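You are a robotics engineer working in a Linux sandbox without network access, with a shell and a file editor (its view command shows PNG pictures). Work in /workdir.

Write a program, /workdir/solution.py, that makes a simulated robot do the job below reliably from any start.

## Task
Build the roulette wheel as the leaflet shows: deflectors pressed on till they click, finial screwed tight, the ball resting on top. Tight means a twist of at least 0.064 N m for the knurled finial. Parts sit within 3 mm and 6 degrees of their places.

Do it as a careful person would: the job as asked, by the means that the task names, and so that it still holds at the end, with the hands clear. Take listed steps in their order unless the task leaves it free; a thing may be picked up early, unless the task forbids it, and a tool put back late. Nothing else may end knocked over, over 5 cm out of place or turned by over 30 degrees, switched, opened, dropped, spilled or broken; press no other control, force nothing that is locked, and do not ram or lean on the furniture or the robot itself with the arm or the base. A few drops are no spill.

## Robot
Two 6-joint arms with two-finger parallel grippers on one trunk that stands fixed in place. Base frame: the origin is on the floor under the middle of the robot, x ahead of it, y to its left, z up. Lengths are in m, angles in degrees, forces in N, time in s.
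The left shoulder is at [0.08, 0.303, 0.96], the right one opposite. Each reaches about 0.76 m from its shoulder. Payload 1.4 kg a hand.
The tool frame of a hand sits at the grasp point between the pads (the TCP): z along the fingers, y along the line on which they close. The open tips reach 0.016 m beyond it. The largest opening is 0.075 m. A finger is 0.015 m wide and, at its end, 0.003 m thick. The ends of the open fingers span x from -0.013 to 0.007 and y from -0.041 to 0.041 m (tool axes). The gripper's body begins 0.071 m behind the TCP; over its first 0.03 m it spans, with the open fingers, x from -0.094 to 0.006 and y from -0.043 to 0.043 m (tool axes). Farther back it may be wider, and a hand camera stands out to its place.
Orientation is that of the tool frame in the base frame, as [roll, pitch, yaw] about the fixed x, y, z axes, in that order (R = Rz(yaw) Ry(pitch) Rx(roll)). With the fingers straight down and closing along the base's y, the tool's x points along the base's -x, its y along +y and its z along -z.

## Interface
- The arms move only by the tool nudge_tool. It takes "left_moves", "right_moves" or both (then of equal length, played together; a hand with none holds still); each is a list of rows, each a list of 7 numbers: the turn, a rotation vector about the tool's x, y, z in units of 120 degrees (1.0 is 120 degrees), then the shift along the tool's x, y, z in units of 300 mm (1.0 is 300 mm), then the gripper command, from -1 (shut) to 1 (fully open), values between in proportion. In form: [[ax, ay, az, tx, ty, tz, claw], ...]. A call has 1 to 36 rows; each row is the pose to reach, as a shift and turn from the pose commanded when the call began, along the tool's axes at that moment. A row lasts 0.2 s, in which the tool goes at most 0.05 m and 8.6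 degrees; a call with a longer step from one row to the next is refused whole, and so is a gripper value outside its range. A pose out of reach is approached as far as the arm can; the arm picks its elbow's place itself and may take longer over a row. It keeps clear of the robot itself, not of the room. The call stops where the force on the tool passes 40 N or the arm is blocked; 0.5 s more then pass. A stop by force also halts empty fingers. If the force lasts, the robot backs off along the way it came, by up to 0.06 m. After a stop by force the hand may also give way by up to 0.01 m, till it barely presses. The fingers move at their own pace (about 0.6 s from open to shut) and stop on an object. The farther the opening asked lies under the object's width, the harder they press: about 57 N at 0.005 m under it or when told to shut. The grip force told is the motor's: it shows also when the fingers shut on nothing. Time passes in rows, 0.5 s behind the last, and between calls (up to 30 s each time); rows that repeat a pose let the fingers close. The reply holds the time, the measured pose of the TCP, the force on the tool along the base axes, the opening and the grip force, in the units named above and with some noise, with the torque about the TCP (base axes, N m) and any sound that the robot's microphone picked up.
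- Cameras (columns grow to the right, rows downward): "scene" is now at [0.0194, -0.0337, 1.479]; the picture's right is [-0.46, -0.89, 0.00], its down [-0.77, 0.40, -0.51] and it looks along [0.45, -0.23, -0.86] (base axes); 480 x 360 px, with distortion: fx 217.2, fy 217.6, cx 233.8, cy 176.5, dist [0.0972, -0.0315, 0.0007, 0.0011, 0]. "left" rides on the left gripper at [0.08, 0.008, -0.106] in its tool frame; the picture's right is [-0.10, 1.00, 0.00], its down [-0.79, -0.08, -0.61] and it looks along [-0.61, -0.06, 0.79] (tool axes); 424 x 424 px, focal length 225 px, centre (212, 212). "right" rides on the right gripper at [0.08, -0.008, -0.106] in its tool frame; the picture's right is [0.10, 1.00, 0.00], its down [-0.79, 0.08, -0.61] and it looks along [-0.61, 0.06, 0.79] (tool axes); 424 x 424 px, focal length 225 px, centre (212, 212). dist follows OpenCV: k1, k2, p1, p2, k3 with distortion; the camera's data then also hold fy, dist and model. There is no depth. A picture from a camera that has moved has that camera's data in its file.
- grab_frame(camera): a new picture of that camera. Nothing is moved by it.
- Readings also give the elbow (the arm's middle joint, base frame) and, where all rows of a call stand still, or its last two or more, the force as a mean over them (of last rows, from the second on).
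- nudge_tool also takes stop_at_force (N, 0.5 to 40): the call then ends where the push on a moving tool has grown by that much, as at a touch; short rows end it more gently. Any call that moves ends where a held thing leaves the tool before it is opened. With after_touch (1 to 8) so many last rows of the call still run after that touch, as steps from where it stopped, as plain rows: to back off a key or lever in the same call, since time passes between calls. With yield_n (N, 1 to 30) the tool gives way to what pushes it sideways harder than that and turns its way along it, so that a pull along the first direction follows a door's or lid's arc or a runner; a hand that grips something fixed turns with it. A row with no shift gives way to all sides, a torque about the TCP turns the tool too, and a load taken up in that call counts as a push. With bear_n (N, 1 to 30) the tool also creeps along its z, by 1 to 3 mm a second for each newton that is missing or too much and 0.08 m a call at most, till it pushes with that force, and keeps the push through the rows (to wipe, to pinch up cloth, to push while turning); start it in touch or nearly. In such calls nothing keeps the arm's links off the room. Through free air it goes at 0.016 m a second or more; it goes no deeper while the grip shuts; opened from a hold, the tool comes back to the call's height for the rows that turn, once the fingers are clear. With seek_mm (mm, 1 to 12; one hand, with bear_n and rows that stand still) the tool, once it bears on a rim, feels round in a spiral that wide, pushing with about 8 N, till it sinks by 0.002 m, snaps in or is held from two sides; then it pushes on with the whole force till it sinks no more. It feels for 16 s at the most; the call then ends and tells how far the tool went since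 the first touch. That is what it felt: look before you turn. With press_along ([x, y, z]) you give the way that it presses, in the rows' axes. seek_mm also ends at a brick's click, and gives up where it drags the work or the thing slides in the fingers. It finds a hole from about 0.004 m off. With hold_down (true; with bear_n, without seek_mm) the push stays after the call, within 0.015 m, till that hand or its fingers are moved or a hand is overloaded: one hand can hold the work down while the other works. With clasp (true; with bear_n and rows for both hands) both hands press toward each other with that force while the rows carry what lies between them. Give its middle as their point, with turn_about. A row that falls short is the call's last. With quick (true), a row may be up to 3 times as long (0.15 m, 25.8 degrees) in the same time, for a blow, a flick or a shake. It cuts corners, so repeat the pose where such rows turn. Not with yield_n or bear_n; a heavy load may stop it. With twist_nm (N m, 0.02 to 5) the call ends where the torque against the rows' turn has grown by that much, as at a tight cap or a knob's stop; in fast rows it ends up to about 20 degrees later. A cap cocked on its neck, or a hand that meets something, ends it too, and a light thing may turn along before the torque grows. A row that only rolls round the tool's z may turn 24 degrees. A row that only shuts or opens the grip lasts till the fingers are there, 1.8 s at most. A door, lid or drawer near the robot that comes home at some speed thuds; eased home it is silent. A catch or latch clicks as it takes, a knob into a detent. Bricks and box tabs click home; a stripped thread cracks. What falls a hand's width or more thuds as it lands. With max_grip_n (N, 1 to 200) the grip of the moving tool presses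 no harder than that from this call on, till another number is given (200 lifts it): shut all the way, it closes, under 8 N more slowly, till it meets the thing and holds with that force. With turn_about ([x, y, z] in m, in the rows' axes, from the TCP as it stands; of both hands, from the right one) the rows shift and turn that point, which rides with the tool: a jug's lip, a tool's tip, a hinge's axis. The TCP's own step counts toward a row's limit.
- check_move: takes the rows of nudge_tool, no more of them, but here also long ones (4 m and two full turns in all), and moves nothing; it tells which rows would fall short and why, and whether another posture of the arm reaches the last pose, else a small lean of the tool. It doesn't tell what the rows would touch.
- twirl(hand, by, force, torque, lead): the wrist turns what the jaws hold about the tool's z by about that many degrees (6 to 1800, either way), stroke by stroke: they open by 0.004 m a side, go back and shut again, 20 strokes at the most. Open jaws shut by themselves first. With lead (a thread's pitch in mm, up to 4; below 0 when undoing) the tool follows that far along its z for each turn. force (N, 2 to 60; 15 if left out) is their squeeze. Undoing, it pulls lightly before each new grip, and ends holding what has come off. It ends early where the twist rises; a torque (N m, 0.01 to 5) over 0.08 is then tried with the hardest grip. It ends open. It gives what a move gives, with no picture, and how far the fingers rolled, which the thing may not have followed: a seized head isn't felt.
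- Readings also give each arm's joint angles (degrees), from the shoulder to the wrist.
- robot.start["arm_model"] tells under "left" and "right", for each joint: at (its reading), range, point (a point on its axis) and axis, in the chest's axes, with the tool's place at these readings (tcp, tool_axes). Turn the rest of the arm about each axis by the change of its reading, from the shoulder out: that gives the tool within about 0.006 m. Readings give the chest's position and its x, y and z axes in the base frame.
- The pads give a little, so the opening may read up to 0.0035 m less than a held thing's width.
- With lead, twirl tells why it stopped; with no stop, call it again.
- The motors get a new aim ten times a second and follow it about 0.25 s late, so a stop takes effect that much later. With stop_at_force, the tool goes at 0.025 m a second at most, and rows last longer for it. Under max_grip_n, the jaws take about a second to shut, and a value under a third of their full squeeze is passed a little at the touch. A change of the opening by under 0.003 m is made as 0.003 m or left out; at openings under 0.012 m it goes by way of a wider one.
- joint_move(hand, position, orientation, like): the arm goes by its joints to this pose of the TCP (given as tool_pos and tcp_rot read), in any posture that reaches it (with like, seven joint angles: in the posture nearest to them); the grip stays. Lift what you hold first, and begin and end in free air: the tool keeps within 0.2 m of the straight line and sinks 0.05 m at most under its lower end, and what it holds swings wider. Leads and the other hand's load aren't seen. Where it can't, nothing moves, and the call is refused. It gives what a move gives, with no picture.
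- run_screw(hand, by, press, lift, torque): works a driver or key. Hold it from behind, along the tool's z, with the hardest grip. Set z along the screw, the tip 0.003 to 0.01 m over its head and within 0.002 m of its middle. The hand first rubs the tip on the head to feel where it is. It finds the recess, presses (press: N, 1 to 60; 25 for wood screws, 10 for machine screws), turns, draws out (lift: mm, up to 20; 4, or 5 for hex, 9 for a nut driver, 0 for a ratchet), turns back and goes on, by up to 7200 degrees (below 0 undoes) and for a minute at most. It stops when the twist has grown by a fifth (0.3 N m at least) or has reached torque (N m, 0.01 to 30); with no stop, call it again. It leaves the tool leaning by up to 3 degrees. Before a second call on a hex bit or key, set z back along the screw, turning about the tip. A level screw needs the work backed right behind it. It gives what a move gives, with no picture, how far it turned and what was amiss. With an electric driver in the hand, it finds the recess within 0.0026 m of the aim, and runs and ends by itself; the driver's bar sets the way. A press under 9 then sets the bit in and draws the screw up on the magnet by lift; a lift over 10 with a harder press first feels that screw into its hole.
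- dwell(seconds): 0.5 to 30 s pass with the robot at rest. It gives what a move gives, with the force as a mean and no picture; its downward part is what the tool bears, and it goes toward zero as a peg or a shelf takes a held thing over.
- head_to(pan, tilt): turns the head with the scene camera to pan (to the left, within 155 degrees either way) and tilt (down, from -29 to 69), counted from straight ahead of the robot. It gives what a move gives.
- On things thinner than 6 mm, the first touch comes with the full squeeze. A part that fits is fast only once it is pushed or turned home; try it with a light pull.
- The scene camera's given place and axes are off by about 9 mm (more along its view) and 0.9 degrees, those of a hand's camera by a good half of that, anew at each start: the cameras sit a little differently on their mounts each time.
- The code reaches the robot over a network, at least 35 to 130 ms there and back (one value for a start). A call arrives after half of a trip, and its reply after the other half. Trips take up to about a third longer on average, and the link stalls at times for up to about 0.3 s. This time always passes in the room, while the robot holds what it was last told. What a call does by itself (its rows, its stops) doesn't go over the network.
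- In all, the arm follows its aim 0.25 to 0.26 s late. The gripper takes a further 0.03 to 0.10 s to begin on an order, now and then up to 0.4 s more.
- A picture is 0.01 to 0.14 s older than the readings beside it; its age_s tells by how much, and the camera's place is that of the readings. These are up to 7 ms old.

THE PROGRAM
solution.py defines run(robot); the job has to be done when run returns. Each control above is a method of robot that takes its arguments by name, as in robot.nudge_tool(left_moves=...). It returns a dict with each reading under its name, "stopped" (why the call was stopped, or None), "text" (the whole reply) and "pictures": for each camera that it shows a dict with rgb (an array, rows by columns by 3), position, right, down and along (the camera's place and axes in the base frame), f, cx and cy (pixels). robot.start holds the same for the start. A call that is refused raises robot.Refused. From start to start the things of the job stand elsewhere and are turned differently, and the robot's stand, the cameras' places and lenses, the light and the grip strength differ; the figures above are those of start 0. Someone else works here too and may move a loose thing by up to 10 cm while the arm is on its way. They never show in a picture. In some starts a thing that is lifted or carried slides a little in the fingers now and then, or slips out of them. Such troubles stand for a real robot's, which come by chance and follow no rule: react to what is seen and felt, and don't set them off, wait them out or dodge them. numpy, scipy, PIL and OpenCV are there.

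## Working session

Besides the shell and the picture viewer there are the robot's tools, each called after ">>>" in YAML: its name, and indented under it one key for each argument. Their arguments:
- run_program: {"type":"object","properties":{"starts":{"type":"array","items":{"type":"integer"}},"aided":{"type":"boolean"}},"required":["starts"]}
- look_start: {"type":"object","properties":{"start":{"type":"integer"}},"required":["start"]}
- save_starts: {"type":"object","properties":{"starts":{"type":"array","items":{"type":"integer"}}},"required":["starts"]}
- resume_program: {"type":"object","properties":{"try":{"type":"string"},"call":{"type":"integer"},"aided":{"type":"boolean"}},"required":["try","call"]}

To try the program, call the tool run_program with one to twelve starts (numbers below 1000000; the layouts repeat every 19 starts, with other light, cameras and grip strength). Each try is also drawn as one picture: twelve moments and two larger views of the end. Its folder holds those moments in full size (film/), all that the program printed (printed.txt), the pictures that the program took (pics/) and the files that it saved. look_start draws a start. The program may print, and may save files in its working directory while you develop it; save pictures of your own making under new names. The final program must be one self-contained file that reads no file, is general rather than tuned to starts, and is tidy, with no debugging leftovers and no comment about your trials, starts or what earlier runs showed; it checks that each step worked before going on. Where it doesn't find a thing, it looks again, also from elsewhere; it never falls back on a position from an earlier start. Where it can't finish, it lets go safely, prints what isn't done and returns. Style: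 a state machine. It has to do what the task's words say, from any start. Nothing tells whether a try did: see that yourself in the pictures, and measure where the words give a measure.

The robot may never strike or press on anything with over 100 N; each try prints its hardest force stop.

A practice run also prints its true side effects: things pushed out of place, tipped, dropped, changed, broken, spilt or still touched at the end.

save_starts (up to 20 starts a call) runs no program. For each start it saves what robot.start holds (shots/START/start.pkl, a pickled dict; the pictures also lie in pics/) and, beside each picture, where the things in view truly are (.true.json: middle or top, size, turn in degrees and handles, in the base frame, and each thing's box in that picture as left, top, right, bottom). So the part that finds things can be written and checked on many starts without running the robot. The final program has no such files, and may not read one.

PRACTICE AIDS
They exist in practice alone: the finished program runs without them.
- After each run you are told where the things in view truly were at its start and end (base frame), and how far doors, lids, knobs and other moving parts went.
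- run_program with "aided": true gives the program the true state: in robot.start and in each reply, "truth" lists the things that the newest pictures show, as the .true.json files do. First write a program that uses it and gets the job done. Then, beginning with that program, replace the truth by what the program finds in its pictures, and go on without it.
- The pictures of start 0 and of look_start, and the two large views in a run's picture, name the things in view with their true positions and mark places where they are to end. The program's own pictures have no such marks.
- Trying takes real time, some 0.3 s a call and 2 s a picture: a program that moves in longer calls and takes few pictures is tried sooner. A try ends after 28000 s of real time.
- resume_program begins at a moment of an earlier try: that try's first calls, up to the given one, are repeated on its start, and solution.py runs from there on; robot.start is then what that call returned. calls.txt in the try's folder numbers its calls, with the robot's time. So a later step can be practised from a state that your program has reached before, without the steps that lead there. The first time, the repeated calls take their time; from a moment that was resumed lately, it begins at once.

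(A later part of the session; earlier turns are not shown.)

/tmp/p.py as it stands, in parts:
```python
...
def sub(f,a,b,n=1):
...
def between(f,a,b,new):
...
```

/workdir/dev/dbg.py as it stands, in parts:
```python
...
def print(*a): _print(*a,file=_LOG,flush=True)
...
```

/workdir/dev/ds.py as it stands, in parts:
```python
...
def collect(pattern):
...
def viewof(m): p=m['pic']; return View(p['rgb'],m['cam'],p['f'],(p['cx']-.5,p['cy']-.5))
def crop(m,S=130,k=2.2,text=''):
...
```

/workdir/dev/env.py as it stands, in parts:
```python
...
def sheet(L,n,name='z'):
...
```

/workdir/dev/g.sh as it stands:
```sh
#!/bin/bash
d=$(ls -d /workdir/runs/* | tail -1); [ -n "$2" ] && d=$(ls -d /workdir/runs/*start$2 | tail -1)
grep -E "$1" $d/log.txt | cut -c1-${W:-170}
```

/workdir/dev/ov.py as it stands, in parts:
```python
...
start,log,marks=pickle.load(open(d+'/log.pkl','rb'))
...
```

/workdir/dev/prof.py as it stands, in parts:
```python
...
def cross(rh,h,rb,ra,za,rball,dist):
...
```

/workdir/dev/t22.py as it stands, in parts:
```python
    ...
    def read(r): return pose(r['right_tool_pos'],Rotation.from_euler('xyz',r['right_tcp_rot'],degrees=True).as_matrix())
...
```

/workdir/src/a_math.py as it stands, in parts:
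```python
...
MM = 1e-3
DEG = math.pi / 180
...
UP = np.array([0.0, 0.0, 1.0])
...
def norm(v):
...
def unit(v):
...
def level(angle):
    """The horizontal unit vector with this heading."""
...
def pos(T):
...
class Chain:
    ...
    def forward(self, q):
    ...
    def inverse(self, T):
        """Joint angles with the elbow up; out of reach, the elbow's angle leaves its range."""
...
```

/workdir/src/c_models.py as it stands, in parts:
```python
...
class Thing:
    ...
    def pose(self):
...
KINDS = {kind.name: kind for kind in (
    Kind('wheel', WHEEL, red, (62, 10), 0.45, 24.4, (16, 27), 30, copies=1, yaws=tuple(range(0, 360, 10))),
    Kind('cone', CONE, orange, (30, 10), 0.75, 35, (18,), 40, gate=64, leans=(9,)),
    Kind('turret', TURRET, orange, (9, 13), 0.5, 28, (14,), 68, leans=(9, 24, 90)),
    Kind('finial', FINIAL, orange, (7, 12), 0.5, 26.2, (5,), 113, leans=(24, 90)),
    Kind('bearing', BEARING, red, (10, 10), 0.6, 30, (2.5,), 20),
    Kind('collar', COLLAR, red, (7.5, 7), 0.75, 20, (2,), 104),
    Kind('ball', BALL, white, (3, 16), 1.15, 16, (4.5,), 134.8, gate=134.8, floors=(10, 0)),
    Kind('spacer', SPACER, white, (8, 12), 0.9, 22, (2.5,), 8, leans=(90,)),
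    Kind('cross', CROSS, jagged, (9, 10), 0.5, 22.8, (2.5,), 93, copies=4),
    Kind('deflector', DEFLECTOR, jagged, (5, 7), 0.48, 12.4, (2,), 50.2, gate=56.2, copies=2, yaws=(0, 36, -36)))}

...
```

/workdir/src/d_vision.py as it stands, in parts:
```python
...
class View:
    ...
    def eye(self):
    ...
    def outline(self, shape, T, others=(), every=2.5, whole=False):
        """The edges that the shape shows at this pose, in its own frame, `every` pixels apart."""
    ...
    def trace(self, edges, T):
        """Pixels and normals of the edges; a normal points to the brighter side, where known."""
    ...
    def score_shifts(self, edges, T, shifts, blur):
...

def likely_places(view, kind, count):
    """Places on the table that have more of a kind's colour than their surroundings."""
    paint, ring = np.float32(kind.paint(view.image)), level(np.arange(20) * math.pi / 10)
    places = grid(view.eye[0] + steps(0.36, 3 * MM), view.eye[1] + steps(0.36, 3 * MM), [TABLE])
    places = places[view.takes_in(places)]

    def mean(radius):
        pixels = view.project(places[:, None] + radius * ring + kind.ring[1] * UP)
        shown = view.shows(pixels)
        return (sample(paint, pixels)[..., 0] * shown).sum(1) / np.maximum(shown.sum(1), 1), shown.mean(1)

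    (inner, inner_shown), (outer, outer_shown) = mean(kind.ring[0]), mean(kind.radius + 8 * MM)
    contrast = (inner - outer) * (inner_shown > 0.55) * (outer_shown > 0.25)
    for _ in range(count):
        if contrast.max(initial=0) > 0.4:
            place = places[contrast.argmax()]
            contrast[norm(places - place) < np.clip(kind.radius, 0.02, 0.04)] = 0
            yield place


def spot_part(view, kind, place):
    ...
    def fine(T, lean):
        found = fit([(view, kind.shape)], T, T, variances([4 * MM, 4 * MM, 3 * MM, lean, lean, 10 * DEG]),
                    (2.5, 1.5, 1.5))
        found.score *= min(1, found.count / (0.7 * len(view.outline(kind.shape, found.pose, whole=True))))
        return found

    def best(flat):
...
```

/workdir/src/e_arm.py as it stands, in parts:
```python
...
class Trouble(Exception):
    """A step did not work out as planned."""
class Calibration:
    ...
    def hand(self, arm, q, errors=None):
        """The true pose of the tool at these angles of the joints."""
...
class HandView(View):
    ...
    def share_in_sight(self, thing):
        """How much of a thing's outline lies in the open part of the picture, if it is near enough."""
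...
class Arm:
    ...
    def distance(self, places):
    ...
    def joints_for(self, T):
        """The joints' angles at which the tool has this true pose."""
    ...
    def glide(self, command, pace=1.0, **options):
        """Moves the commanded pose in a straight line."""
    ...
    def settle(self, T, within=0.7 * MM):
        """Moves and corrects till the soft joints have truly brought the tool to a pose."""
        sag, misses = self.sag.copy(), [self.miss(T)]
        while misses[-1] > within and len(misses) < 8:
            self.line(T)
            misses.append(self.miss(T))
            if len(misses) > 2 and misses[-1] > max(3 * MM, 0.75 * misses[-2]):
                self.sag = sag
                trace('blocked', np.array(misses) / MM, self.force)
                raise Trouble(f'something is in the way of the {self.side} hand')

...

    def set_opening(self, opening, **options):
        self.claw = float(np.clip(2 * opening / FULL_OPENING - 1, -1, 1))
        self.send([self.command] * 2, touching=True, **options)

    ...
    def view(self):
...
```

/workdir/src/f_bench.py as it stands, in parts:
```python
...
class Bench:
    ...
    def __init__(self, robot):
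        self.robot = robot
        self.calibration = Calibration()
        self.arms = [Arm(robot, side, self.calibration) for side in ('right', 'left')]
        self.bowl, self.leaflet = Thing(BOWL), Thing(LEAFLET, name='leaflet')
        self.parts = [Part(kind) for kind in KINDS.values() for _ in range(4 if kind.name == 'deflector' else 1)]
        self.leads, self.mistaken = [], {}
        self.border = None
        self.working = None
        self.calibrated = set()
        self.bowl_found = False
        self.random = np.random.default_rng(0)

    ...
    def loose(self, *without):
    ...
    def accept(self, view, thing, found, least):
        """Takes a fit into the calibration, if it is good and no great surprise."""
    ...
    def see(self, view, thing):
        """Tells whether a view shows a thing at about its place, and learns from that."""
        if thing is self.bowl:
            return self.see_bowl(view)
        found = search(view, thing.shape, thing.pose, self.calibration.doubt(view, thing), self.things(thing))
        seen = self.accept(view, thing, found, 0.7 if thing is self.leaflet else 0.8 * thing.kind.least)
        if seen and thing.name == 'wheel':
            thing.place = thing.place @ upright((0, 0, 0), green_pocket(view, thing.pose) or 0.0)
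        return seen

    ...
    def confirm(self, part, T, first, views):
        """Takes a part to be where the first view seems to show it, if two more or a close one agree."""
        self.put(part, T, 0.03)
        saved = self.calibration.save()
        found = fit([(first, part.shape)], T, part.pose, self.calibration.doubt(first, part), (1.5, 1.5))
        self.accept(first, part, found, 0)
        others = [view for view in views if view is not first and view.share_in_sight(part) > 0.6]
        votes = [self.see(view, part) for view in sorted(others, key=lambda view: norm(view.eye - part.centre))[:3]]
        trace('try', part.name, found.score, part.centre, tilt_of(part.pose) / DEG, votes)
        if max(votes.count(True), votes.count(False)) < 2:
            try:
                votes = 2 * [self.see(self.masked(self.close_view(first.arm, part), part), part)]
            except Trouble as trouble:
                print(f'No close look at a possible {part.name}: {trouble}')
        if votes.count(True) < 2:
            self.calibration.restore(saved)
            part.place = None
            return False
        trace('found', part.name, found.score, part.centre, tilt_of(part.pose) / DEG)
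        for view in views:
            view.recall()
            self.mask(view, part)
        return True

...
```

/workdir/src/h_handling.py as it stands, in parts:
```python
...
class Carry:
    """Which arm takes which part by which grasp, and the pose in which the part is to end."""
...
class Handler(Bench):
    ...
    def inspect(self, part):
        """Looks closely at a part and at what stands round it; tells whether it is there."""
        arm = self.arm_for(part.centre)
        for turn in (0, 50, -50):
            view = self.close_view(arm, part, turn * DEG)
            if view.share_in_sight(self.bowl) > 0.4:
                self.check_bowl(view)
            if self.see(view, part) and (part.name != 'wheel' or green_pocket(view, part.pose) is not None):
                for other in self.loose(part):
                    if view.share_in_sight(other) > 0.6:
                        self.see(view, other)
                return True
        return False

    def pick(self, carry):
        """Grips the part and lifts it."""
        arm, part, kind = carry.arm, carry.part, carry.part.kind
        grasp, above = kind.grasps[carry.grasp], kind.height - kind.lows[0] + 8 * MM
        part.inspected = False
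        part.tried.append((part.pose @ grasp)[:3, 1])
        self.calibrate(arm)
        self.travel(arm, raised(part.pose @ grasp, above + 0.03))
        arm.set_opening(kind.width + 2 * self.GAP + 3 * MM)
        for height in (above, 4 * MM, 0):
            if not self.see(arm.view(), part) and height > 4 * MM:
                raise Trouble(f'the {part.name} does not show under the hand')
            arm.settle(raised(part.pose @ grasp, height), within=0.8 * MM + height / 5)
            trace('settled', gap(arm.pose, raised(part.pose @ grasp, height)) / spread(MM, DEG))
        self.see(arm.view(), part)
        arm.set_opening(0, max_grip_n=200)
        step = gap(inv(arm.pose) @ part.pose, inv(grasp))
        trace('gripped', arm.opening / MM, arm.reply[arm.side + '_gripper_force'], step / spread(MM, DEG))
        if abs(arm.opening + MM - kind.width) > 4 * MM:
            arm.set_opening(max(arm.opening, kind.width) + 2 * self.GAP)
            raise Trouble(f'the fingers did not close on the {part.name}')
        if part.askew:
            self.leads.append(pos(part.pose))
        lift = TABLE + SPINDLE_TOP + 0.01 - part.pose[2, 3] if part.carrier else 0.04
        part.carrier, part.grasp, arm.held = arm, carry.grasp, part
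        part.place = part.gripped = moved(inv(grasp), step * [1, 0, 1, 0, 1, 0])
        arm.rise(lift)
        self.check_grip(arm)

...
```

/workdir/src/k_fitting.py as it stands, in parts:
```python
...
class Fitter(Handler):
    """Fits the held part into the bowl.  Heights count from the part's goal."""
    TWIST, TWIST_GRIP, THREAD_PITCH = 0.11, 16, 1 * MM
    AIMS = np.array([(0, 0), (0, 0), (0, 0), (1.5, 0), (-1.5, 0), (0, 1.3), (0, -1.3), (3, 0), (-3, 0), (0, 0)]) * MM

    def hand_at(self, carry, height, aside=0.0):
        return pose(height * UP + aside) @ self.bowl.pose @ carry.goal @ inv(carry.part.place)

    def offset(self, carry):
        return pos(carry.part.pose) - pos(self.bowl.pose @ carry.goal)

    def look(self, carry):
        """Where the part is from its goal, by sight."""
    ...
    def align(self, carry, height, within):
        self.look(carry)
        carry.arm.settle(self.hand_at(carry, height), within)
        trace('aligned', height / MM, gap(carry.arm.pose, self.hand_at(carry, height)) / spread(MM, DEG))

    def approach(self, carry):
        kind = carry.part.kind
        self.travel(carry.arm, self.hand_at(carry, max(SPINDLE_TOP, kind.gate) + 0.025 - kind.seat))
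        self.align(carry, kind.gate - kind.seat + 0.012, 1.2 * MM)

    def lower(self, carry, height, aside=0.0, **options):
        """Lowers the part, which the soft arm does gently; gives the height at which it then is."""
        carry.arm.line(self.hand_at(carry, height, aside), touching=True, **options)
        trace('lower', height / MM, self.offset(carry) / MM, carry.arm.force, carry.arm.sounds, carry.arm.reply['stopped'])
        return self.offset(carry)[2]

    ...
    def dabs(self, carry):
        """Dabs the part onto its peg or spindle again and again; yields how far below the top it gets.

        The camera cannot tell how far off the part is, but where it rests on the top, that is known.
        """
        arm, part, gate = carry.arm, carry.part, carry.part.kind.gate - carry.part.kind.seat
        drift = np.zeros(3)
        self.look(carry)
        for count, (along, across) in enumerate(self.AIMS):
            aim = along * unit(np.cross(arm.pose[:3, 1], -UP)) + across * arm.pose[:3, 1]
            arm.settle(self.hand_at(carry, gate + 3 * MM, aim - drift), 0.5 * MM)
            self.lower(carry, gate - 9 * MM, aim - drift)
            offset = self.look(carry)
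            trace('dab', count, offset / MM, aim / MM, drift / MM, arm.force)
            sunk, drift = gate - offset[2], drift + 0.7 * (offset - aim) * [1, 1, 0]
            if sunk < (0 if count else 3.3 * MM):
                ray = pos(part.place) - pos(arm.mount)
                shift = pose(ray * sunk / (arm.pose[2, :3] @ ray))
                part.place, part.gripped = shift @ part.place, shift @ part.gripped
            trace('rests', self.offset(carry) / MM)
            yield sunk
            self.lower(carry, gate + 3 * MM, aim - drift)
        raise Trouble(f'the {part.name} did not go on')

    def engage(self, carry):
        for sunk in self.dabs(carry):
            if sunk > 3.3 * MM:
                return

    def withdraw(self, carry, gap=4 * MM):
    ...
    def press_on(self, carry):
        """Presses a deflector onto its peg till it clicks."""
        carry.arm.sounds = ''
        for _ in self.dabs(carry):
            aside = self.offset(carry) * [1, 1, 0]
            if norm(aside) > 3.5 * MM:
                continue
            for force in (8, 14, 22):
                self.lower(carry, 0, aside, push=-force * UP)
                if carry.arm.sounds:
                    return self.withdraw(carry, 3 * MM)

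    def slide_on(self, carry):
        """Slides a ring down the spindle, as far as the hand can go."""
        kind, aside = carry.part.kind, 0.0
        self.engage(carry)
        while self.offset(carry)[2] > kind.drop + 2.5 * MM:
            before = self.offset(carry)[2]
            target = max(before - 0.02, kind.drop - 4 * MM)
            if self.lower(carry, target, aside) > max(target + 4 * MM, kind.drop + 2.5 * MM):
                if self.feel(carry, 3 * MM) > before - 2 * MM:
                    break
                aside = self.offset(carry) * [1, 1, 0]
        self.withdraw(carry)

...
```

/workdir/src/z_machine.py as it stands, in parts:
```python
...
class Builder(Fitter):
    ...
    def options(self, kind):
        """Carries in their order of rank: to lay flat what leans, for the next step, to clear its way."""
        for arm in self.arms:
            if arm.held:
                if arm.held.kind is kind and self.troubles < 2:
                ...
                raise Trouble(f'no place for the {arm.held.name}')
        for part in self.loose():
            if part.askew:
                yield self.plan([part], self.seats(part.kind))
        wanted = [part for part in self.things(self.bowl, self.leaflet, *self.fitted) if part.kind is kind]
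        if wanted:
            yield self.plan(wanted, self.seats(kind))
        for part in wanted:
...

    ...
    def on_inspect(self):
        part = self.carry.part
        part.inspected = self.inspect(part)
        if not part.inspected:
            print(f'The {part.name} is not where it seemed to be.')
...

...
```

```bash
cd /workdir; cat > /tmp/t.py <<'E'
exec(open('/workdir/dev/ds.py').read())
M=[m for m in collect('03[2-5]*') if m['name'] in('deflector','cross') and m['score']>0.3]
for m in M:
    sh=KINDS[m['name']].shape; v=viewof(m); T=m['T']; e=v.outline(sh,T)
    m['d']=m['score']-v.score_shifts(e,T,9*MM*level(np.arange(48)*math.pi/24),0.7).max() if len(e)>14 else 9
    m['dist']=norm(v.eye-m['c'])
print('cross',np.percentile([m['d'] for m in M if m['name']=='cross'],[1,5,10,50]))
D=[m for m in M if m['name']=='deflector']
for a,b in((0,.17),(.17,.24),(.24,.32),(.32,.6)): 
    x=[m['d'] for m in D if m['err']<.025 and a<m['dist']<b]; print(a,b,len(x),np.percentile(x,[2,10,25,50]),np.sort([m['d'] for m in D if m['err']>=.025 and a<m['dist']<b])[::-1][:6])
F=sorted([m for m in D if m['err']>=0.025 and m['d']<9],key=lambda m:-m['d'])[:10]
T=sorted([m for m in D if m['err']<0.025],key=lambda m:m['d'])[:30]
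sheet([crop(m,text=f"{m['d']:.2f} {m['run'][9:]}#{m['call']}") for m in F+T],10)
E
python3 /tmp/t.py
```

```text
cross [0.3  0.4  0.44 0.57]
0 0.17 184 [0.23 0.31 0.38 0.45] [0.17 0.16 0.13 0.13 0.12 0.12]
0.17 0.24 160 [0.21 0.29 0.37 0.46] [0.28 0.24 0.23 0.23 0.22 0.19]
0.24 0.32 62 [0.2  0.28 0.33 0.39] [0.23 0.21 0.2  0.18 0.15 0.15]
0.32 0.6 33 [0.06 0.13 0.18 0.26] [0.2  0.2  0.15 0.14 0.13 0.12]
```

View /workdir/pics/z.png

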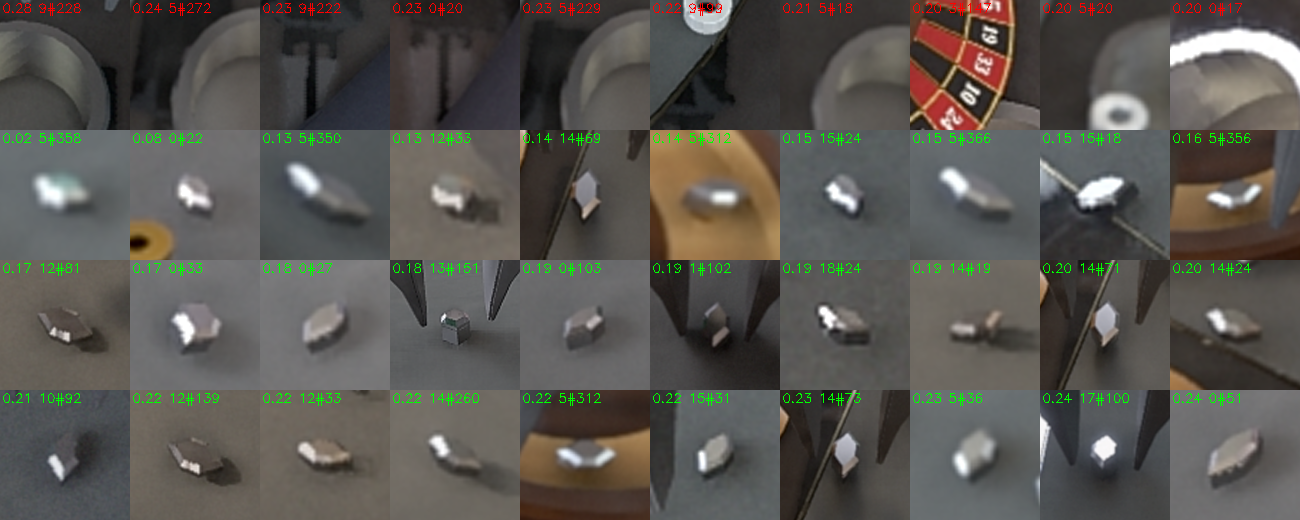

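```bash
cd /workdir; python3 dev/mv.py 14 | grep defl; W=150 dev/g.sh "blocked|STATE (FIT|REC)|aligned" 0 | tail -14;  W=150 dev/g.sh "see defl|carry|found defl|gripped" 14 | awk '{n=split($0,a,"#"); if (a[n]+0>=170 && a[n]+0<275) print}' | head -40
```

```text
deflector #0(0.534,0.012,y-28) #0(0.408,-0.116,y-78) #0(0.391,0.066,y-87) #0(0.432,0.038,y-79) #178(0.506,-0.006,y-84)
aligned 18.00 [ 0.18 -0.16 -0.23  0.05  0.05 -0.02] #90
STATE FIT 12 237.40 cpu 57 #121
aligned 18.00 [ 0.64  0.37 -0.59  0.07  0.01 -0.1 ] #125
STATE FIT 11 347.30 cpu 66 #189
aligned 18.00 [ 0.57 -0.95 -0.71  0.03  0.11 -0.05] #193
STATE RECOVER 11 468.60 cpu 69 #289
STATE FIT 11 471.70 cpu 70 #290
aligned 18.00 [-0.26 -0.16 -0.77  0.17  0.07  0.02] #294
blocked [5.12 1.06 3.09] [-0.5  0.5 -0.8] #297
STATE RECOVER 11 478.70 cpu 70 #297
STATE FIT 11 514.10 cpu 73 #325
aligned 18.00 [ 0.74 -0.29  0.21 -0.16  0.06 -0.23] #329
STATE FIT 10 560.80 cpu 76 #361
aligned 18.00 [ 1.09 -0.34  1.15 -0.02 -0.26 -0.05] #369
carry deflector 1.27 right 5.00 seat [-0.1   0.    0.05] #174
see deflector 0.65 89 0.99 [ 0.46 -0.51 -0.61 -0.77 -0.09  0.41] #177
see deflector 0.78 90 3.06 [-0.39 -1.2   2.11  1.46  0.56  0.89] #177
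see deflector 0.63 65 0.17 [ 0.84  0.11 -0.76  0.21  0.3   0.25] #177
carry deflector 1.27 right 5.00 seat [-0.1   0.    0.05] #177
see deflector 0.05 90 1.48 [ 0.89  1.24  0.56  0.09 -0.15  0.16] #180
carry deflector 1.31 right 5.00 seat [-0.1   0.    0.05] #181
see deflector 0.57 90 2.54 [-0.68 -1.8   4.53  0.71 -0.04  0.53] #183
see deflector 0.68 62 0.45 [-0.3   0.22  0.35 -0.52  0.46  0.02] #183
see deflector 0.01 81 0.06 [-0.26 -0.12  0.28  0.02 -0.03 -0.08] #183
carry deflector 1.30 right 5.00 seat [-0.1   0.    0.05] #183
see deflector 0.66 87 13.78 [-2.38  6.77 -9.8  -0.53  0.69  0.2 ] #186
see deflector 0.66 109 3.06 [ 0.79 -2.44  2.78  0.45  0.24 -0.1 ] #188
see deflector 0.68 117 4.15 [ 0.3  -2.09  3.41  0.44  0.37 -0.31] #190
see deflector 0.72 121 2.77 [ 0.64 -1.41  2.32  0.26  0.37 -0.37] #195
gripped 11.50 52.70 [-0.56 -0.52 -1.2   0.16 -0.07 -0.01] #196
carry deflector 3.00 right -7.00 seat [-0.   -0.1   0.05] #213
see deflector 0.62 79 0.88 [-1.2   0.42 -0.28 -0.18  0.1   0.32] #215
see deflector 0.01 102 0.12 [ 0.07  0.15 -0.43  0.02 -0.01  0.16] #215
carry deflector 3.00 right -7.00 seat [-0.   -0.1   0.05] #215
see deflector 0.66 92 8.41 [1.66 2.94 1.38 1.55 0.1  0.17] #218
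see deflector 0.74 106 2.67 [ 0.43 -0.19  0.88  1.39  0.18 -0.46] #220
see deflector 0.80 110 6.01 [-0.6  -0.56 -1.29  1.37  0.47  0.05] #222
see deflector 0.67 112 1.81 [-0.93  0.11 -1.8   0.75  0.31  0.26] #230
gripped 11.50 53.20 [-0.38  0.56  0.9  -0.02  0.02 -0.23] #231
carry deflector 4.07 right 1.00 seat [0.   0.1  0.05] #249
see deflector 0.05 90 1.81 [-1.03 -0.15 -2.13 -0.15  0.11  0.03] #252
see deflector 0.05 90 0.01 [-0.01 -0.15 -0.04 -0.03 -0.03 -0.01] #254
see deflector 0.03 88 0.13 [-0.32  0.38  0.17 -0.04 -0.01  0.09] #256
see deflector 0.80 64 0.19 [-0.18  0.05  1.27  0.47  0.15  0.13] #262
see deflector 0.57 62 1.74 [-2.67 -0.4   6.36  0.53 -0.48 -0.29] #258
see deflector 0.39 46 1.24 [-5.46 -2.67  6.64  0.95  0.34  0.82] #260
found deflector 0.80 [ 0.49 -0.01  0.74] 0.01 #262
carry deflector 2.34 right 1.00 seat [0.   0.1  0.05] #262
see deflector 0.63 82 0.58 [ 0.68  0.57 -1.36  0.39  0.49  0.02] #264
carry deflector 2.34 right 1.00 seat [0.   0.1  0.05] #264
see deflector 0.62 90 0.89 [-0.55  0.28  1.44 -0.49 -0.33  0.35] #267
see deflector 0.75 106 2.32 [-0.22  0.64  2.25 -0.13  0.07  0.32] #269
see deflector 0.62 117 5.47 [ 0.96  0.54  1.54 -0.07 -0.13 -0.28] #271
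see deflector 0.68 117 5.82 [-0.7   0.39 -0.02 -0.28 -0.23  0.14] #273
```

```bash
cd /workdir; cat > /tmp/e.py <<'E'
exec(open('/workdir/dev/p.py').read())
f='src/e_arm.py'
sub(f,"if len(misses) > 2 and misses[-1] > max(3 * MM, 0.75 * misses[-2]):","if len(misses) > 2 and min(misses[-2:]) > max(3 * MM, 0.75 * misses[-2]):")
sub(f,"""    def set_opening(""",'''    def dab(self, T):
        """Comes down through a pose by the shoulder alone, which is surer than by three sticking joints."""
        shoulder = np.eye(6)[1]
        turn = shoulder / self.distance(pos(T))
        self.settle(self.calibration.hand(self, self.joints_for(T) - 3 * MM * turn), 0.5 * MM)
        goal = self.chain.inverse(self.command) + 11 * MM * turn + shoulder * (self.DEAD - self.taken_up)
        self.glide(self.chain.forward(goal), 0.2, touching=True)

    def set_opening(''')
f='src/k_fitting.py'
sub(f,"AIMS = np.array([(0, 0), (0, 0), (0, 0), (1.5, 0), (-1.5, 0), (0, 1.3), (0, -1.3), (3, 0), (-3, 0), (0, 0)]) * MM","AIMS = np.array(5 * [(0, 0)] + [(1.5, 0), (-1.5, 0), (0, 1.5), (0, -1.5), (3, 0), (-3, 0)]) * MM")
between(f,"        drift = np.zeros(3)\n","        raise Trouble(f'the {part.name} did not go on')",'''        self.look(carry)
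        for count, (along, across) in enumerate(self.AIMS):
            aim = along * unit(np.cross(arm.pose[:3, 1], -UP)) + across * arm.pose[:3, 1]
            arm.dab(self.hand_at(carry, gate, aim))
            sunk = gate - self.look(carry)[2]
            trace('dab', count, self.offset(carry) / MM, aim / MM, arm.force)
            if sunk < (0 if count else 3.3 * MM):
                ray = pos(part.place) - pos(arm.mount)
                shift = pose(ray * sunk / (arm.pose[2, :3] @ ray))
                part.place, part.gripped = shift @ part.place, shift @ part.gripped
            trace('rests', self.offset(carry) / MM)
            yield sunk, norm((self.offset(carry) - aim)[:2])
            self.lower(carry, gate + 5 * MM, self.offset(carry) * [1, 1, 0])
''')
sub(f,"yields how far below the top it gets.","yields how far it sank and missed the aim.")
sub(f,"for sunk in self.dabs(carry):","for sunk, _ in self.dabs(carry):")
between(f,"        for _ in self.dabs(carry):","    def slide_on",'''        for sunk, miss in self.dabs(carry):
            aside = self.offset(carry) * [1, 1, 0]
            for force in (8, 14, 22) if miss < 2 * MM or sunk > 3.3 * MM else ():
                self.lower(carry, 0, aside, push=-force * UP)
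                if carry.arm.sounds:
                    return self.withdraw(carry, 3 * MM)

''')
f='src/d_vision.py'
sub(f,"def likely_places(",'''def judged(view, kind, found):
    """Bare metal is known by its edges alone, so these must fit better where it is than beside it."""
    if kind.paint is jagged and found.count:
        beside = 0.012 * level(np.arange(48) * 7.5 * DEG)
        found.score -= max(view.score_shifts(view.outline(kind.shape, found.pose), found.pose, beside, 0.7).max(), 0)
    return found


def likely_places(''')
sub(f,"""whole=True))))
        return found
""","""whole=True))))
        return judged(view, kind, found)
""")
f='src/c_models.py'
for a,b in (("(62, 10), 0.45","(62, 10), 0.38"),("(30, 10), 0.75","(30, 10), 0.65"),("(7, 12), 0.5,","(7, 12), 0.48,"),("(10, 10), 0.6,","(10, 10), 0.55,"),("(7.5, 7), 0.75","(7.5, 7), 0.65"),("(8, 12), 0.9,","(8, 12), 0.8,"),("(9, 10), 0.5,","(9, 10), 0.3,"),("(5, 7), 0.48","(5, 7), 0.24")): sub(f,a,b)
f='src/f_bench.py'
sub(f,"""        seen = self.accept(view, thing, found, 0.7 if thing is self.leaflet else 0.8 * thing.kind.least)
""","""        if thing is self.leaflet:
            return self.accept(view, thing, found, 0.7)
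        seen = self.accept(view, thing, judged(view, thing.kind, found), thing.kind.least)
""")
sub(f,"if max(votes.count(True), votes.count(False)) < 2:","if votes.count(True) < 2:")
sub(f,"self.leads, self.mistaken = [], {}","self.leads, self.suspects, self.mistaken = [], [], {}")
f='src/h_handling.py'
sub(f,"""                for other in self.loose(part):
                    if view.share_in_sight(other) > 0.6:
                        self.see(view, other)
""","""                self.suspects += [other for other in self.loose(part) if view.share_in_sight(other) > 0.8
                                  and not self.see(view, other) and not other.inspected
                                  and norm(other.centre - part.centre) < 0.08 + other.kind.radius]
""")
sub(f,"""                raise Trouble(f'the {part.name} does not show""","""                self.suspects.append(part)
                raise Trouble(f'the {part.name} does not show""")
sub(f,"""            raise Trouble(f'the fingers did not""","""            self.suspects.append(part)
            raise Trouble(f'the fingers did not""")
f='src/z_machine.py'
sub(f,"""        for part in self.loose():
            if part.askew:""","""        for part in self.loose():
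            if part in self.suspects:
                yield Carry(np.inf, part)
        for part in self.loose():
            if part.askew:""")
sub(f,"""        part.inspected = self.inspect(part)
""","""        self.suspects = [other for other in self.suspects if other is not part]
        part.inspected = len(part.tried) < 4 and self.inspect(part)
""")
E
python3 /tmp/e.py; ./mk.sh dbg
```

```text
2062 solution.py
```

>>> run_program:
  starts: [0,5,8,11,14,15]
  aided: true

```text
start 0: the program ran to its end; ended at 672 s after 407 calls; force stops 0; side effects: rw rotor is still touched; picture: runs/036_start0/film.png
truly, at the start (base frame, m): roulette bowl middle [0.434, -0.383, 0.797], turned -90.0 degrees; white spacer middle [0.35, -0.636, 0.741], turned 166.0 degrees; ball bearing middle [0.315, -0.682, 0.74], turned -172.0 degrees; numbered wheel middle [0.505, -0.65, 0.752], turned -94.0 degrees; wooden cone middle [0.319, -0.162, 0.749], turned -94.0 degrees; brass turret middle [0.41, -0.05, 0.747], turned 104.0 degrees; cross handle middle [0.44, -0.15, 0.74], turned 177.0 degrees; red collar middle [0.562, -0.026, 0.738], turned -53.0 degrees; roulette ball middle [0.35, -0.57, 0.753], turned -119.0 degrees; knurled finial middle [0.581, -0.119, 0.747], turned -111.0 degrees; diamond deflector middle [0.468, -0.038, 0.74], turned 63.0 degrees; diamond deflector middle [0.504, 0.044, 0.74], turned 151.0 degrees; ball stand middle [0.35, -0.57, 0.741], turned -119.0 degrees; brown chip carrier middle [0.556, 0.67, 0.87], turned -60.0 degrees
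truly, at the end (base frame, m): roulette bowl middle [0.434, -0.383, 0.797], turned -90.0 degrees; white spacer middle [0.434, -0.383, 0.749], turned -159.0 degrees; ball bearing middle [0.434, -0.383, 0.841], turned -61.0 degrees; numbered wheel middle [0.182, -0.464, 1.032], turned -128.0 degrees; wooden cone middle [0.319, -0.162, 0.749], turned -94.0 degrees; brass turret middle [0.41, -0.05, 0.747], turned 104.0 degrees; cross handle middle [0.44, -0.15, 0.74], turned 177.0 degrees; red collar middle [0.562, -0.026, 0.738], turned -53.0 degrees; knurled finial middle [0.581, -0.119, 0.747], turned -111.0 degrees; diamond deflector middle [0.538, -0.382, 0.79], turned 90.0 degrees; diamond deflector middle [0.33, -0.384, 0.79], turned -90.0 degrees; ball stand middle [0.35, -0.57, 0.741], turned -119.0 degrees
left ['wheel', 'cone', 'turret', 'cross', 'collar', 'finial', 'ball'] cpu 91

start 5: the program ran to its end; ended at 1483 s after 856 calls; force stops 0; side effects: none; picture: runs/036_start5/film.png
truly, at the start (base frame, m): roulette bowl middle [0.373, -0.337, 0.797], turned -87.0 degrees; white spacer middle [0.316, -0.609, 0.741], turned 71.0 degrees; ball bearing middle [0.261, -0.614, 0.74], turned 134.0 degrees; numbered wheel middle [0.497, -0.67, 0.752], turned -27.0 degrees; wooden cone middle [0.412, -0.03, 0.749], turned 90.0 degrees; brass turret middle [0.321, -0.115, 0.747], turned 167.0 degrees; cross handle middle [0.449, 0.101, 0.74], turned 134.0 degrees; red collar middle [0.434, -0.157, 0.738], turned 50.0 degrees; roulette ball middle [0.325, -0.521, 0.753], turned -89.0 degrees; knurled finial middle [0.56, 0.004, 0.747], turned 81.0 degrees; diamond deflector middle [0.564, -0.089, 0.74], turned -168.0 degrees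; diamond deflector middle [0.558, -0.189, 0.74], turned -37.0 degrees; diamond deflector middle [0.617, -0.031, 0.74], turned 94.0 degrees; diamond deflector middle [0.558, -0.128, 0.74], turned 0.0 degrees; ball stand middle [0.325, -0.521, 0.741], turned -89.0 degrees; brown chip carrier middle [0.506, 0.72, 0.87], turned -60.0 degrees
truly, at the end (base frame, m): roulette bowl middle [0.389, -0.308, 0.797], turned -84.0 degrees; numbered wheel middle [0.388, -0.308, 0.782], turned -85.0 degrees; wooden cone middle [0.389, -0.308, 0.789], turned 43.0 degrees; brass turret middle [0.389, -0.308, 0.816], turned 132.0 degrees; cross handle middle [0.389, -0.308, 0.834], turned 96.0 degrees; roulette ball middle [0.325, -0.521, 0.753], turned -89.0 degrees; knurled finial middle [0.389, -0.308, 0.86], turned 53.0 degrees; diamond deflector middle [0.285, -0.319, 0.79], turned 96.0 degrees; diamond deflector middle [0.399, -0.412, 0.79], turned -83.0 degrees; diamond deflector middle [0.492, -0.298, 0.79], turned -85.0 degrees; diamond deflector middle [0.378, -0.205, 0.79], turned 95.0 degrees; ball stand middle [0.325, -0.521, 0.741], turned -89.0 degrees
left ['finial', 'ball'] cpu 180

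start 8: the program ran to its end; ended at 819 s after 430 calls; force stops 0; side effects: none; picture: runs/036_start8/film.png
truly, at the start (base frame, m): roulette bowl middle [0.425, -0.33, 0.797], turned -90.0 degrees; white spacer middle [0.314, -0.624, 0.741], turned 161.0 degrees; ball bearing middle [0.322, -0.503, 0.74], turned 180.0 degrees; numbered wheel middle [0.526, -0.684, 0.752], turned -3.0 degrees; wooden cone middle [0.364, -0.064, 0.749], turned -120.0 degrees; brass turret middle [0.505, 0.145, 0.754], turned -130.0 degrees; cross handle middle [0.482, 0.142, 0.74], turned -163.0 degrees; red collar middle [0.551, -0.038, 0.738], turned 138.0 degrees; roulette ball middle [0.374, -0.513, 0.753], turned -61.0 degrees; knurled finial middle [0.464, -0.119, 0.747], turned -117.0 degrees; diamond deflector middle [0.548, -0.084, 0.74], turned -164.0 degrees; diamond deflector middle [0.507, 0.007, 0.74], turned -85.0 degrees; ball stand middle [0.374, -0.513, 0.741], turned -61.0 degrees; roulette leaflet middle [0.738, -0.345, 0.868], turned -86.0 degrees
truly, at the end (base frame, m): roulette bowl middle [0.425, -0.33, 0.797], turned -90.0 degrees; white spacer middle [0.425, -0.33, 0.749], turned -160.0 degrees; ball bearing middle [0.322, -0.503, 0.74], turned 180.0 degrees; numbered wheel middle [0.526, -0.684, 0.752], turned -3.0 degrees; wooden cone middle [0.364, -0.064, 0.749], turned -120.0 degrees; brass turret middle [0.505, 0.145, 0.754], turned -130.0 degrees; cross handle middle [0.482, 0.142, 0.74], turned -163.0 degrees; red collar middle [0.551, -0.038, 0.738], turned 138.0 degrees; knurled finial middle [0.27, -0.546, 0.761], turned 116.0 degrees; diamond deflector middle [0.425, -0.434, 0.79], turned 91.0 degrees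; diamond deflector middle [0.321, -0.33, 0.79], turned 89.0 degrees; diamond deflector middle [0.529, -0.33, 0.79], turned -90.0 degrees; diamond deflector middle [0.425, -0.226, 0.79], turned -89.0 degrees; roulette leaflet middle [0.738, -0.345, 0.868], turned -86.0 degrees
self.field(blur), pixels), np.moveaxis(normals, -1, 0)
                ~~~~~~^^^^^^^^^^^^^^^^^^^^^^^^^^
  File "solution.py", line 562, in sample
    return values.reshape(padded.size // 2, -1)[:len(flat)].reshape(*pixels.shape[:-1], -1)
           ~~~~~~~~~~~~~~~~~~~~~~~~~~~~~~~~~~~~~~~~~~~~~~~~~~~~~~~~^^^^^^^^^^^^^^^^^^^^^^^^
ValueError: cannot reshape array of size 0 into shape (425,0,newaxis)

left ['spacer', 'bearing', 'wheel', 'cone', 'turret', 'cross', 'collar', 'finial', 'ball'] cpu 226

start 11: the program ran to its end; ended at 716 s after 433 calls; force stops 0; side effects: rw rotor is still touched; picture: runs/036_start11/film.png
truly, at the start (base frame, m): roulette bowl middle [0.375, -0.33, 0.797], turned -90.0 degrees; white spacer middle [0.281, -0.501, 0.741], turned -170.0 degrees; ball bearing middle [0.271, -0.556, 0.74], turned -18.0 degrees; numbered wheel middle [0.467, -0.676, 0.752], turned -174.0 degrees; wooden cone middle [0.386, -0.095, 0.756], turned -162.0 degrees; brass turret middle [0.542, -0.062, 0.752], turned 176.0 degrees; cross handle middle [0.509, -0.111, 0.741], turned -78.0 degrees; red collar middle [0.421, 0.001, 0.738], turned -93.0 degrees; roulette ball middle [0.334, -0.535, 0.753], turned -101.0 degrees; knurled finial middle [0.346, 0.056, 0.747], turned -32.0 degrees; diamond deflector middle [0.511, -0.014, 0.74], turned -155.0 degrees; diamond deflector middle [0.47, 0.117, 0.74], turned -30.0 degrees; diamond deflector middle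 [0.443, 0.039, 0.74], turned 10.0 degrees; ball stand middle [0.334, -0.535, 0.741], turned -101.0 degrees; brown chip carrier middle [0.506, 0.72, 0.87], turned -60.0 degrees
truly, at the end (base frame, m): roulette bowl middle [0.375, -0.33, 0.797], turned -90.0 degrees; white spacer middle [0.375, -0.33, 0.749], turned -129.0 degrees; ball bearing middle [0.375, -0.33, 0.76], turned -9.0 degrees; numbered wheel middle [0.178, -0.461, 1.047], turned -169.0 degrees; wooden cone middle [0.437, -0.525, 0.749], turned 129.0 degrees; brass turret middle [0.436, -0.073, 0.747], turned 159.0 degrees; cross handle middle [0.509, -0.111, 0.74], turned -78.0 degrees; red collar middle [0.421, 0.001, 0.738], turned -93.0 degrees; knurled finial middle [0.346, 0.056, 0.747], turned -32.0 degrees; diamond deflector middle [0.271, -0.33, 0.79], turned 91.0 degrees; diamond deflector middle [0.479, -0.33, 0.79], turned 88.0 degrees; diamond deflector middle [0.375, -0.434, 0.79], turned -91.0 degrees; diamond deflector middle [0.375, -0.226, 0.79], turned 90.0 degrees; ball stand middle [0.334, -0.535, 0.741], turned -101.0 degrees
left ['wheel', 'cone', 'turret', 'cross', 'collar', 'finial', 'ball'] cpu 122

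start 14: the program ran to its end; ended at 1155 s after 717 calls; force stops 0; side effects: none; picture: runs/036_start14/film.png
truly, at the start (base frame, m): roulette bowl middle [0.429, -0.329, 0.797], turned -89.0 degrees; white spacer middle [0.322, -0.518, 0.741], turned -84.0 degrees; ball bearing middle [0.32, -0.571, 0.74], turned 11.0 degrees; numbered wheel middle [0.447, -0.64, 0.752], turned -86.0 degrees; wooden cone middle [0.323, -0.11, 0.749], turned -94.0 degrees; brass turret middle [0.424, -0.037, 0.747], turned 173.0 degrees; cross handle middle [0.481, -0.122, 0.74], turned -85.0 degrees; red collar middle [0.619, -0.002, 0.738], turned -117.0 degrees; roulette ball middle [0.39, -0.507, 0.753], turned -84.0 degrees; knurled finial middle [0.59, -0.119, 0.747], turned 151.0 degrees; diamond deflector middle [0.534, 0.012, 0.74], turned -28.0 degrees; diamond deflector middle [0.408, -0.116, 0.74], turned -78.0 degrees; diamond deflector middle [0.391, 0.066, 0.74], turned -87.0 degrees; diamond deflector middle [0.432, 0.038, 0.74], turned -79.0 degrees; ball stand middle [0.39, -0.507, 0.741], turned -84.0 degrees
truly, at the end (base frame, m): roulette bowl middle [0.429, -0.33, 0.797], turned -89.0 degrees; numbered wheel middle [0.429, -0.329, 0.782], turned -90.0 degrees; wooden cone middle [0.429, -0.33, 0.789], turned -134.0 degrees; brass turret middle [0.429, -0.33, 0.816], turned 133.0 degrees; cross handle middle [0.429, -0.33, 0.834], turned -90.0 degrees; red collar middle [0.429, -0.33, 0.843], turned -167.0 degrees; roulette ball middle [0.429, -0.33, 0.878], turned -63.0 degrees; knurled finial middle [0.429, -0.33, 0.86], turned 124.0 degrees; diamond deflector middle [0.426, -0.226, 0.79], turned 91.0 degrees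; diamond deflector middle [0.431, -0.434, 0.79], turned 90.0 degrees; diamond deflector middle [0.533, -0.327, 0.79], turned -89.0 degrees; diamond deflector middle [0.325, -0.332, 0.79], turned 91.0 degrees; ball stand middle [0.39, -0.507, 0.741], turned -84.0 degrees
left [] cpu 135

start 15: the program ran to its end; ended at 876 s after 548 calls; force stops 0; side effects: none; picture: runs/036_start15/film.png
truly, at the start (base frame, m): roulette bowl middle [0.375, -0.38, 0.797], turned -90.0 degrees; white spacer middle [0.338, -0.559, 0.741], turned -76.0 degrees; ball bearing middle [0.298, -0.679, 0.74], turned -31.0 degrees; numbered wheel middle [0.444, -0.718, 0.752], turned -169.0 degrees; wooden cone middle [0.325, -0.126, 0.749], turned -59.0 degrees; brass turret middle [0.523, -0.015, 0.747], turned 5.0 degrees; cross handle middle [0.514, -0.181, 0.74], turned -100.0 degrees; red collar middle [0.407, 0.037, 0.738], turned 24.0 degrees; roulette ball middle [0.295, -0.596, 0.753], turned -97.0 degrees; knurled finial middle [0.551, -0.179, 0.748], turned -53.0 degrees; diamond deflector middle [0.575, -0.087, 0.74], turned 179.0 degrees; diamond deflector middle [0.44, -0.081, 0.74], turned 49.0 degrees; diamond deflector middle [0.352, 0.048, 0.74], turned -29.0 degrees; ball stand middle [0.295, -0.596, 0.741], turned -97.0 degrees; brown chip carrier middle [0.506, 0.67, 0.87], turned -60.0 degrees; roulette leaflet middle [0.673, -0.481, 0.868], turned -85.0 degrees
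truly, at the end (base frame, m): roulette bowl middle [0.375, -0.38, 0.797], turned -90.0 degrees; numbered wheel middle [0.375, -0.38, 0.782], turned -90.0 degrees; wooden cone middle [0.374, -0.38, 0.789], turned -109.0 degrees; brass turret middle [0.375, -0.38, 0.816], turned 64.0 degrees; cross handle middle [0.375, -0.38, 0.834], turned -90.0 degrees; red collar middle [0.374, -0.38, 0.847], turned -81.0 degrees; roulette ball middle [0.295, -0.596, 0.753], turned -97.0 degrees; knurled finial middle [0.551, -0.179, 0.748], turned -53.0 degrees; diamond deflector middle [0.271, -0.38, 0.79], turned 90.0 degrees; diamond deflector middle [0.375, -0.484, 0.79], turned -91.0 degrees; diamond deflector middle [0.375, -0.276, 0.79], turned -89.0 degrees; diamond deflector middle [0.479, -0.38, 0.79], turned -90.0 degrees; ball stand middle [0.295, -0.596, 0.741], turned -97.0 degrees
left ['finial', 'ball'] cpu 129
```

```bash
cd /workdir; python3 dev/sm.py 036
```

```text
036_start0 FIND#4 SURV#14 <STOPPED stopped in row 7 (right hand): the held thing left the tool; the commanded pose  c> <PICK: the deflector slipped out of the fingers> SEAR#81 defl/r9x2 defl/r17x1 (defl/l9) defl/r1x1 defl/r41x3 spac/r5x1 bear/r5x1 whee/r21 <FIT: the bowl is not where it was> FIND#359 <FIND_BOWL: the bowl is not where it seemed to be> FIND#365 <FIND_BOWL: the bowl is not where it seemed to be> FIND#371 <FIND_BOWL: the bowl is not where it seemed to be> FIND#377 <FIND_BOWL: the bowl is not where it seemed to be> FIND#383 <FIND_BOWL: the bowl is not where it seemed to be> FIND#389 <FIND_BOWL: the bowl is not where it seemed to be> FIND#395 <FIND_BOWL: the bowl is not where it seemed to be> FIND#401 <FIND_BOWL: the bowl is not where it seemed to be> <Not done: wheel, cone, turret, cross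, collar, finial, ball>
036_start5 FIND#4 SURV#14 defl/r13x1 defl/r17x1 defl/r21x1 SEAR#167 SURV#167 SEAR#197 SURV#197 (defl/r41) defl/r1x1 spac/r5x1 bear/r5x1 whee/r25x1 <The cone is not where it seemed to be.> SEAR#437 cone/r1x1 turr/r1x1 cros/r25x1 coll/r1x1 fini/r29 <STOPPED stopped in row 9 (right hand): the torque grew by the amount asked; the commande c> <FIT: something is in the way of the right hand>x3 (fini/r29) <The finial is not where it seemed to be.> SEAR#711 SEAR#715 SURV#715 SEAR#751 SURV#751 SEAR#792 SURV#792 <The finial is not where it seemed to be.> SEAR#829 <The finial is not where it seemed to be.> SEAR#843 SEAR#855 <Not done: finial, ball>
036_start8 FIND#4 SURV#14 defl/r17x1 defl/r25x1 (defl/r21) defl/r1x1 SEAR#194 SURV#194 SEAR#231 SURV#231 <PICK: the turret does not show under the hand> <PICK: the turret does not show under the hand> (turr/r-3) <SET_DOWN: something is in the way of the right hand> (turr/r-3) <SET_DOWN: something is in the way of the right hand> (turr/r-3) <SET_DOWN: something is in the way of the right hand> (turr/r-3) <SET_DOWN: something is in the way of the right hand> (turr/r-3) SEAR#332 (defl/r13) defl/r1x1 spac/r5x1 <Traceback (most recent call last):> <try: B.run()> <ValueError: cannot reshape array of size 0 into shape (425,0,newaxis)>
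036_start11 FIND#4 SURV#14 (cone/r5) SEAR#99 (turr/r37) SEAR#130 defl/r1x1 defl/r13x1 defl/r17x2 <PICK: the deflector does not show under the hand> <PICK: the deflector does not show under the hand> (defl/l1) defl/r1x1 spac/r5x1 bear/r5x1 whee/r21 <FIT: the bowl is not where it was> FIND#384 <FIND_BOWL: the bowl is not where it seemed to be> FIND#391 <FIND_BOWL: the bowl is not where it seemed to be> FIND#397 <FIND_BOWL: the bowl is not where it seemed to be> FIND#403 <FIND_BOWL: the bowl is not where it seemed to be> FIND#409 <FIND_BOWL: the bowl is not where it seemed to be> FIND#415 <FIND_BOWL: the bowl is not where it seemed to be> FIND#421 <FIND_BOWL: the bowl is not where it seemed to be> FIND#427 <FIND_BOWL: the bowl is not where it seemed to be> <Not done: wheel, cone, turret, cross, collar, finial, ball>
036_start14 FIND#4 SURV#14 defl/r1x1 <PICK: the deflector does not show under the hand> <PICK: the deflector does not show under the hand> defl/r33x2 defl/r1x2 <PICK: the deflector does not show under the hand> (defl/r1) defl/r1x2 spac/r5x1 bear/r5x1 whee/r9x1 cone/r1x3 turr/r1x1 SEAR#471 SURV#471 cros/r1x1 coll/r37x1 fini/r21 <STOPPED stopped in row 3 (right hand): the torque grew by the amount asked; the commande c> <STOPPED stopped in row 25 (right hand): the torque grew by the amount asked; the command c> <STOPPED stopped in row 3 (right hand): the torque grew by the amount asked; the commande c>x2 ball/r1 <The wheel is built.>
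036_start15 FIND#4 SURV#14 defl/r1x2 defl/r1x2 defl/r17x1 defl/r-7x1 spac/r5x1 bear/r5x1 whee/r21x1 cone/r1x1 turr/r1x1 cros/r1x1 coll/r1x1 SEAR#462 SURV#462 SEAR#494 SURV#494 SEAR#521 SURV#521 SEAR#547 <Not done: finial, ball>
```

```bash
cd /workdir; cat > dev/lg.sh <<'E'
#!/bin/bash
# lg.sh start from to [regex]
d=$(ls -d /workdir/runs/*start$1 | tail -1); [ -d /workdir/runs/$1 ] && d=/workdir/runs/$1
awk -v a=$2 -v b=$3 '{n=split($0,x,"#"); if (n>1) k=x[n]+0; if (k>=a && k<=b) print}' $d/log.txt | grep -E "${4:-.}" | sed -E 's/ +/ /g; s/\[ /[/g' | cut -c1-${W:-150}
E
chmod +x dev/lg.sh; dev/lg.sh 0 74 84; echo; dev/lg.sh 0 318 366; python3 dev/ov.py 0 0 81@ 336 358 364 
```

```text
settled [-0.04 0.49 0.61 -0.03 0.07 0.02] #74
see deflector 0.44 126 4.97 [-1.09 -0.23 0.62 0.39 0.07 0.25] #75
settled [0.46 0.07 -1.19 -0.09 0.09 0.03] #77
see deflector 0.45 130 2.81 [0.09 -0.08 0.66 0.89 0.28 -0.51] #78
gripped 11.60 56.80 [0.22 0.7 -1.51 -0.23 0.13 0.21] #79
 STOPPED stopped in row 7 (right hand): the held thing left the tool; the commanded pose call 80
PICK: the deflector slipped out of the fingers
STATE RECOVER 13 172.60 cpu 48 #80
STATE CHOOSE 13 176.00 cpu 48 #81
STATE SEARCH 13 176.00 cpu 48 #81
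see turret 1.22 102 0.48 [-0.03 0.54 -0.81 0.24 0.39 0.03] #83
see finial 0.72 67 4.23 [9.41 -1.98 -10.53 -0.05 -0.98 -0.05] #83
see collar 0.98 41 0.24 [2.25 0.53 -2.56 0.39 -0.65 -0.01] #83
see cross 0.56 122 12.21 [0.59 -2.93 -5.34 -0.04 -0.15 -0.5 ] #83
see deflector 0.20 48 0.71 [2.29 -0.12 -1.03 -0.83 -0.32 -0.81] #83
see deflector 0.17 20 0.51 [-0.43 0.67 1.41 0.43 0.2 -0.52] #83
scan right [0.44 -0.02 0.74] 28 #83
see deflector 0.74 67 0.89 [-2.12 -0.91 2.63 1.12 0.53 -1.75] #83

held 0.90 128 [0.81 -0.01 0.12 0. 1.23 -0. ] #320
see bowl 1.47 132 1.90 [-0.74 -0.29 0.03 -0.07 -0.05 0.07] #320
aligned 116.00 [-0.22 -0.74 0.64 0.07 -0.24 0.03] #321
held 0.93 129 [0.85 -0.05 0.13 0.01 1.33 -0.02] #322
see bowl 1.56 121 1.65 [0.1 0.25 0.58 -0.01 -0.15 0.01] #322
held 0.86 128 [0.73 -0.05 0.1 0.01 1.03 -0.01] #325
see bowl 1.56 131 1.41 [-0.19 0.18 -0.08 0.02 -0.1 0. ] #325
dab 0 [-2.13 0.5 95.25] [0. 0. 0.] [-4.2 1.4 0.1] #325
rests [-2.13 0.5 95.25] #325
lower 75.25 [0.39 -0. 83.25] [1.7 -0.8 4.4] snap None #326
feel [0.04 0.02 81.95] [-1.7 -0.1 3.2] snap #327
lower 61.95 [0.19 0.06 80.95] [-1.9 1.1 8.8] snap None #328
feel [0.25 0.34 79.87] [-1.6 0.5 8.8] snap #329
lower 59.87 [0.43 0.66 79.78] [-0.2 -0.6 10.7] snap None #330
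feel [0.36 0.61 79.58] [-1.7 0.7 11. ] snap #331
STATE VERIFY 8 568.10 cpu 82 #334
see bowl 1.31 153 0.45 [-0.33 -0.08 0.2 0.03 -0.01 -0.04] #338
height bearing 0.89 103.00 #338
 TRUTH ball bearing [0. 0. 106.] yaw 29.0 tilt 2
STATE CHOOSE 7 572.30 cpu 83 #338
carry wheel 1.35 right 21.00 seat [0. 0. 0.03] #338
STATE INSPECT 7 572.30 cpu 85 #338
see wheel 0.84 288 2.78 [0.4 -0.14 -0.29 -0.36 -0.22 0.02] #341
STATE CHOOSE 7 579.40 cpu 86 #341
carry wheel 1.33 right 21.00 seat [0. 0. 0.03] #341
STATE PICK 7 579.40 cpu 87 #341
see wheel 0.96 246 4.49 [-0.36 -0.72 0.27 -0.28 -0.3 -0.04] #344
settled [-0.53 -0.02 -1.1 -0.17 -0.09 -0.17] #345
see wheel 0.91 257 3.35 [0.04 -0.42 -0.35 -0.14 -0.25 -0.03] #346
settled [-0.69 -0.32 1.67 0.17 -0.06 -0.17] #347
see wheel 0.87 270 1.79 [0.05 -0.07 -0.13 -0.09 -0.18 -0. ] #348
settled [0.41 -0.39 0.59 -0.14 0.02 0.07] #351
see wheel 0.85 269 3.31 [0.73 0.07 0.75 -0.1 -0.18 0.04] #352
gripped 21.80 56.80 [-0.56 0.45 0.67 -0.24 -0.19 -0.34] #353
STATE FIT 7 595.00 cpu 88 #354
held 0.64 212 [3.11 -0.19 1.89 -0.21 -2.55 0.95] #358
see bowl 1.39 8 0.62 [-0.34 0.16 0.5 0. 0.01 0.01] #358
FIT: the bowl is not where it was
STATE RECOVER 7 600.40 cpu 89 #358
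STATE FIND_BOWL 7 601.60 cpu 89 #359
see bowl 0.00 0 1.22 [0. 0. 0. 0. 0. -13.25] #364
FIND_BOWL: the bowl is not where it seemed to be
STATE RECOVER 7 609.30 cpu 89 #364
STATE FIND_BOWL 7 610.30 cpu 89 #365
```

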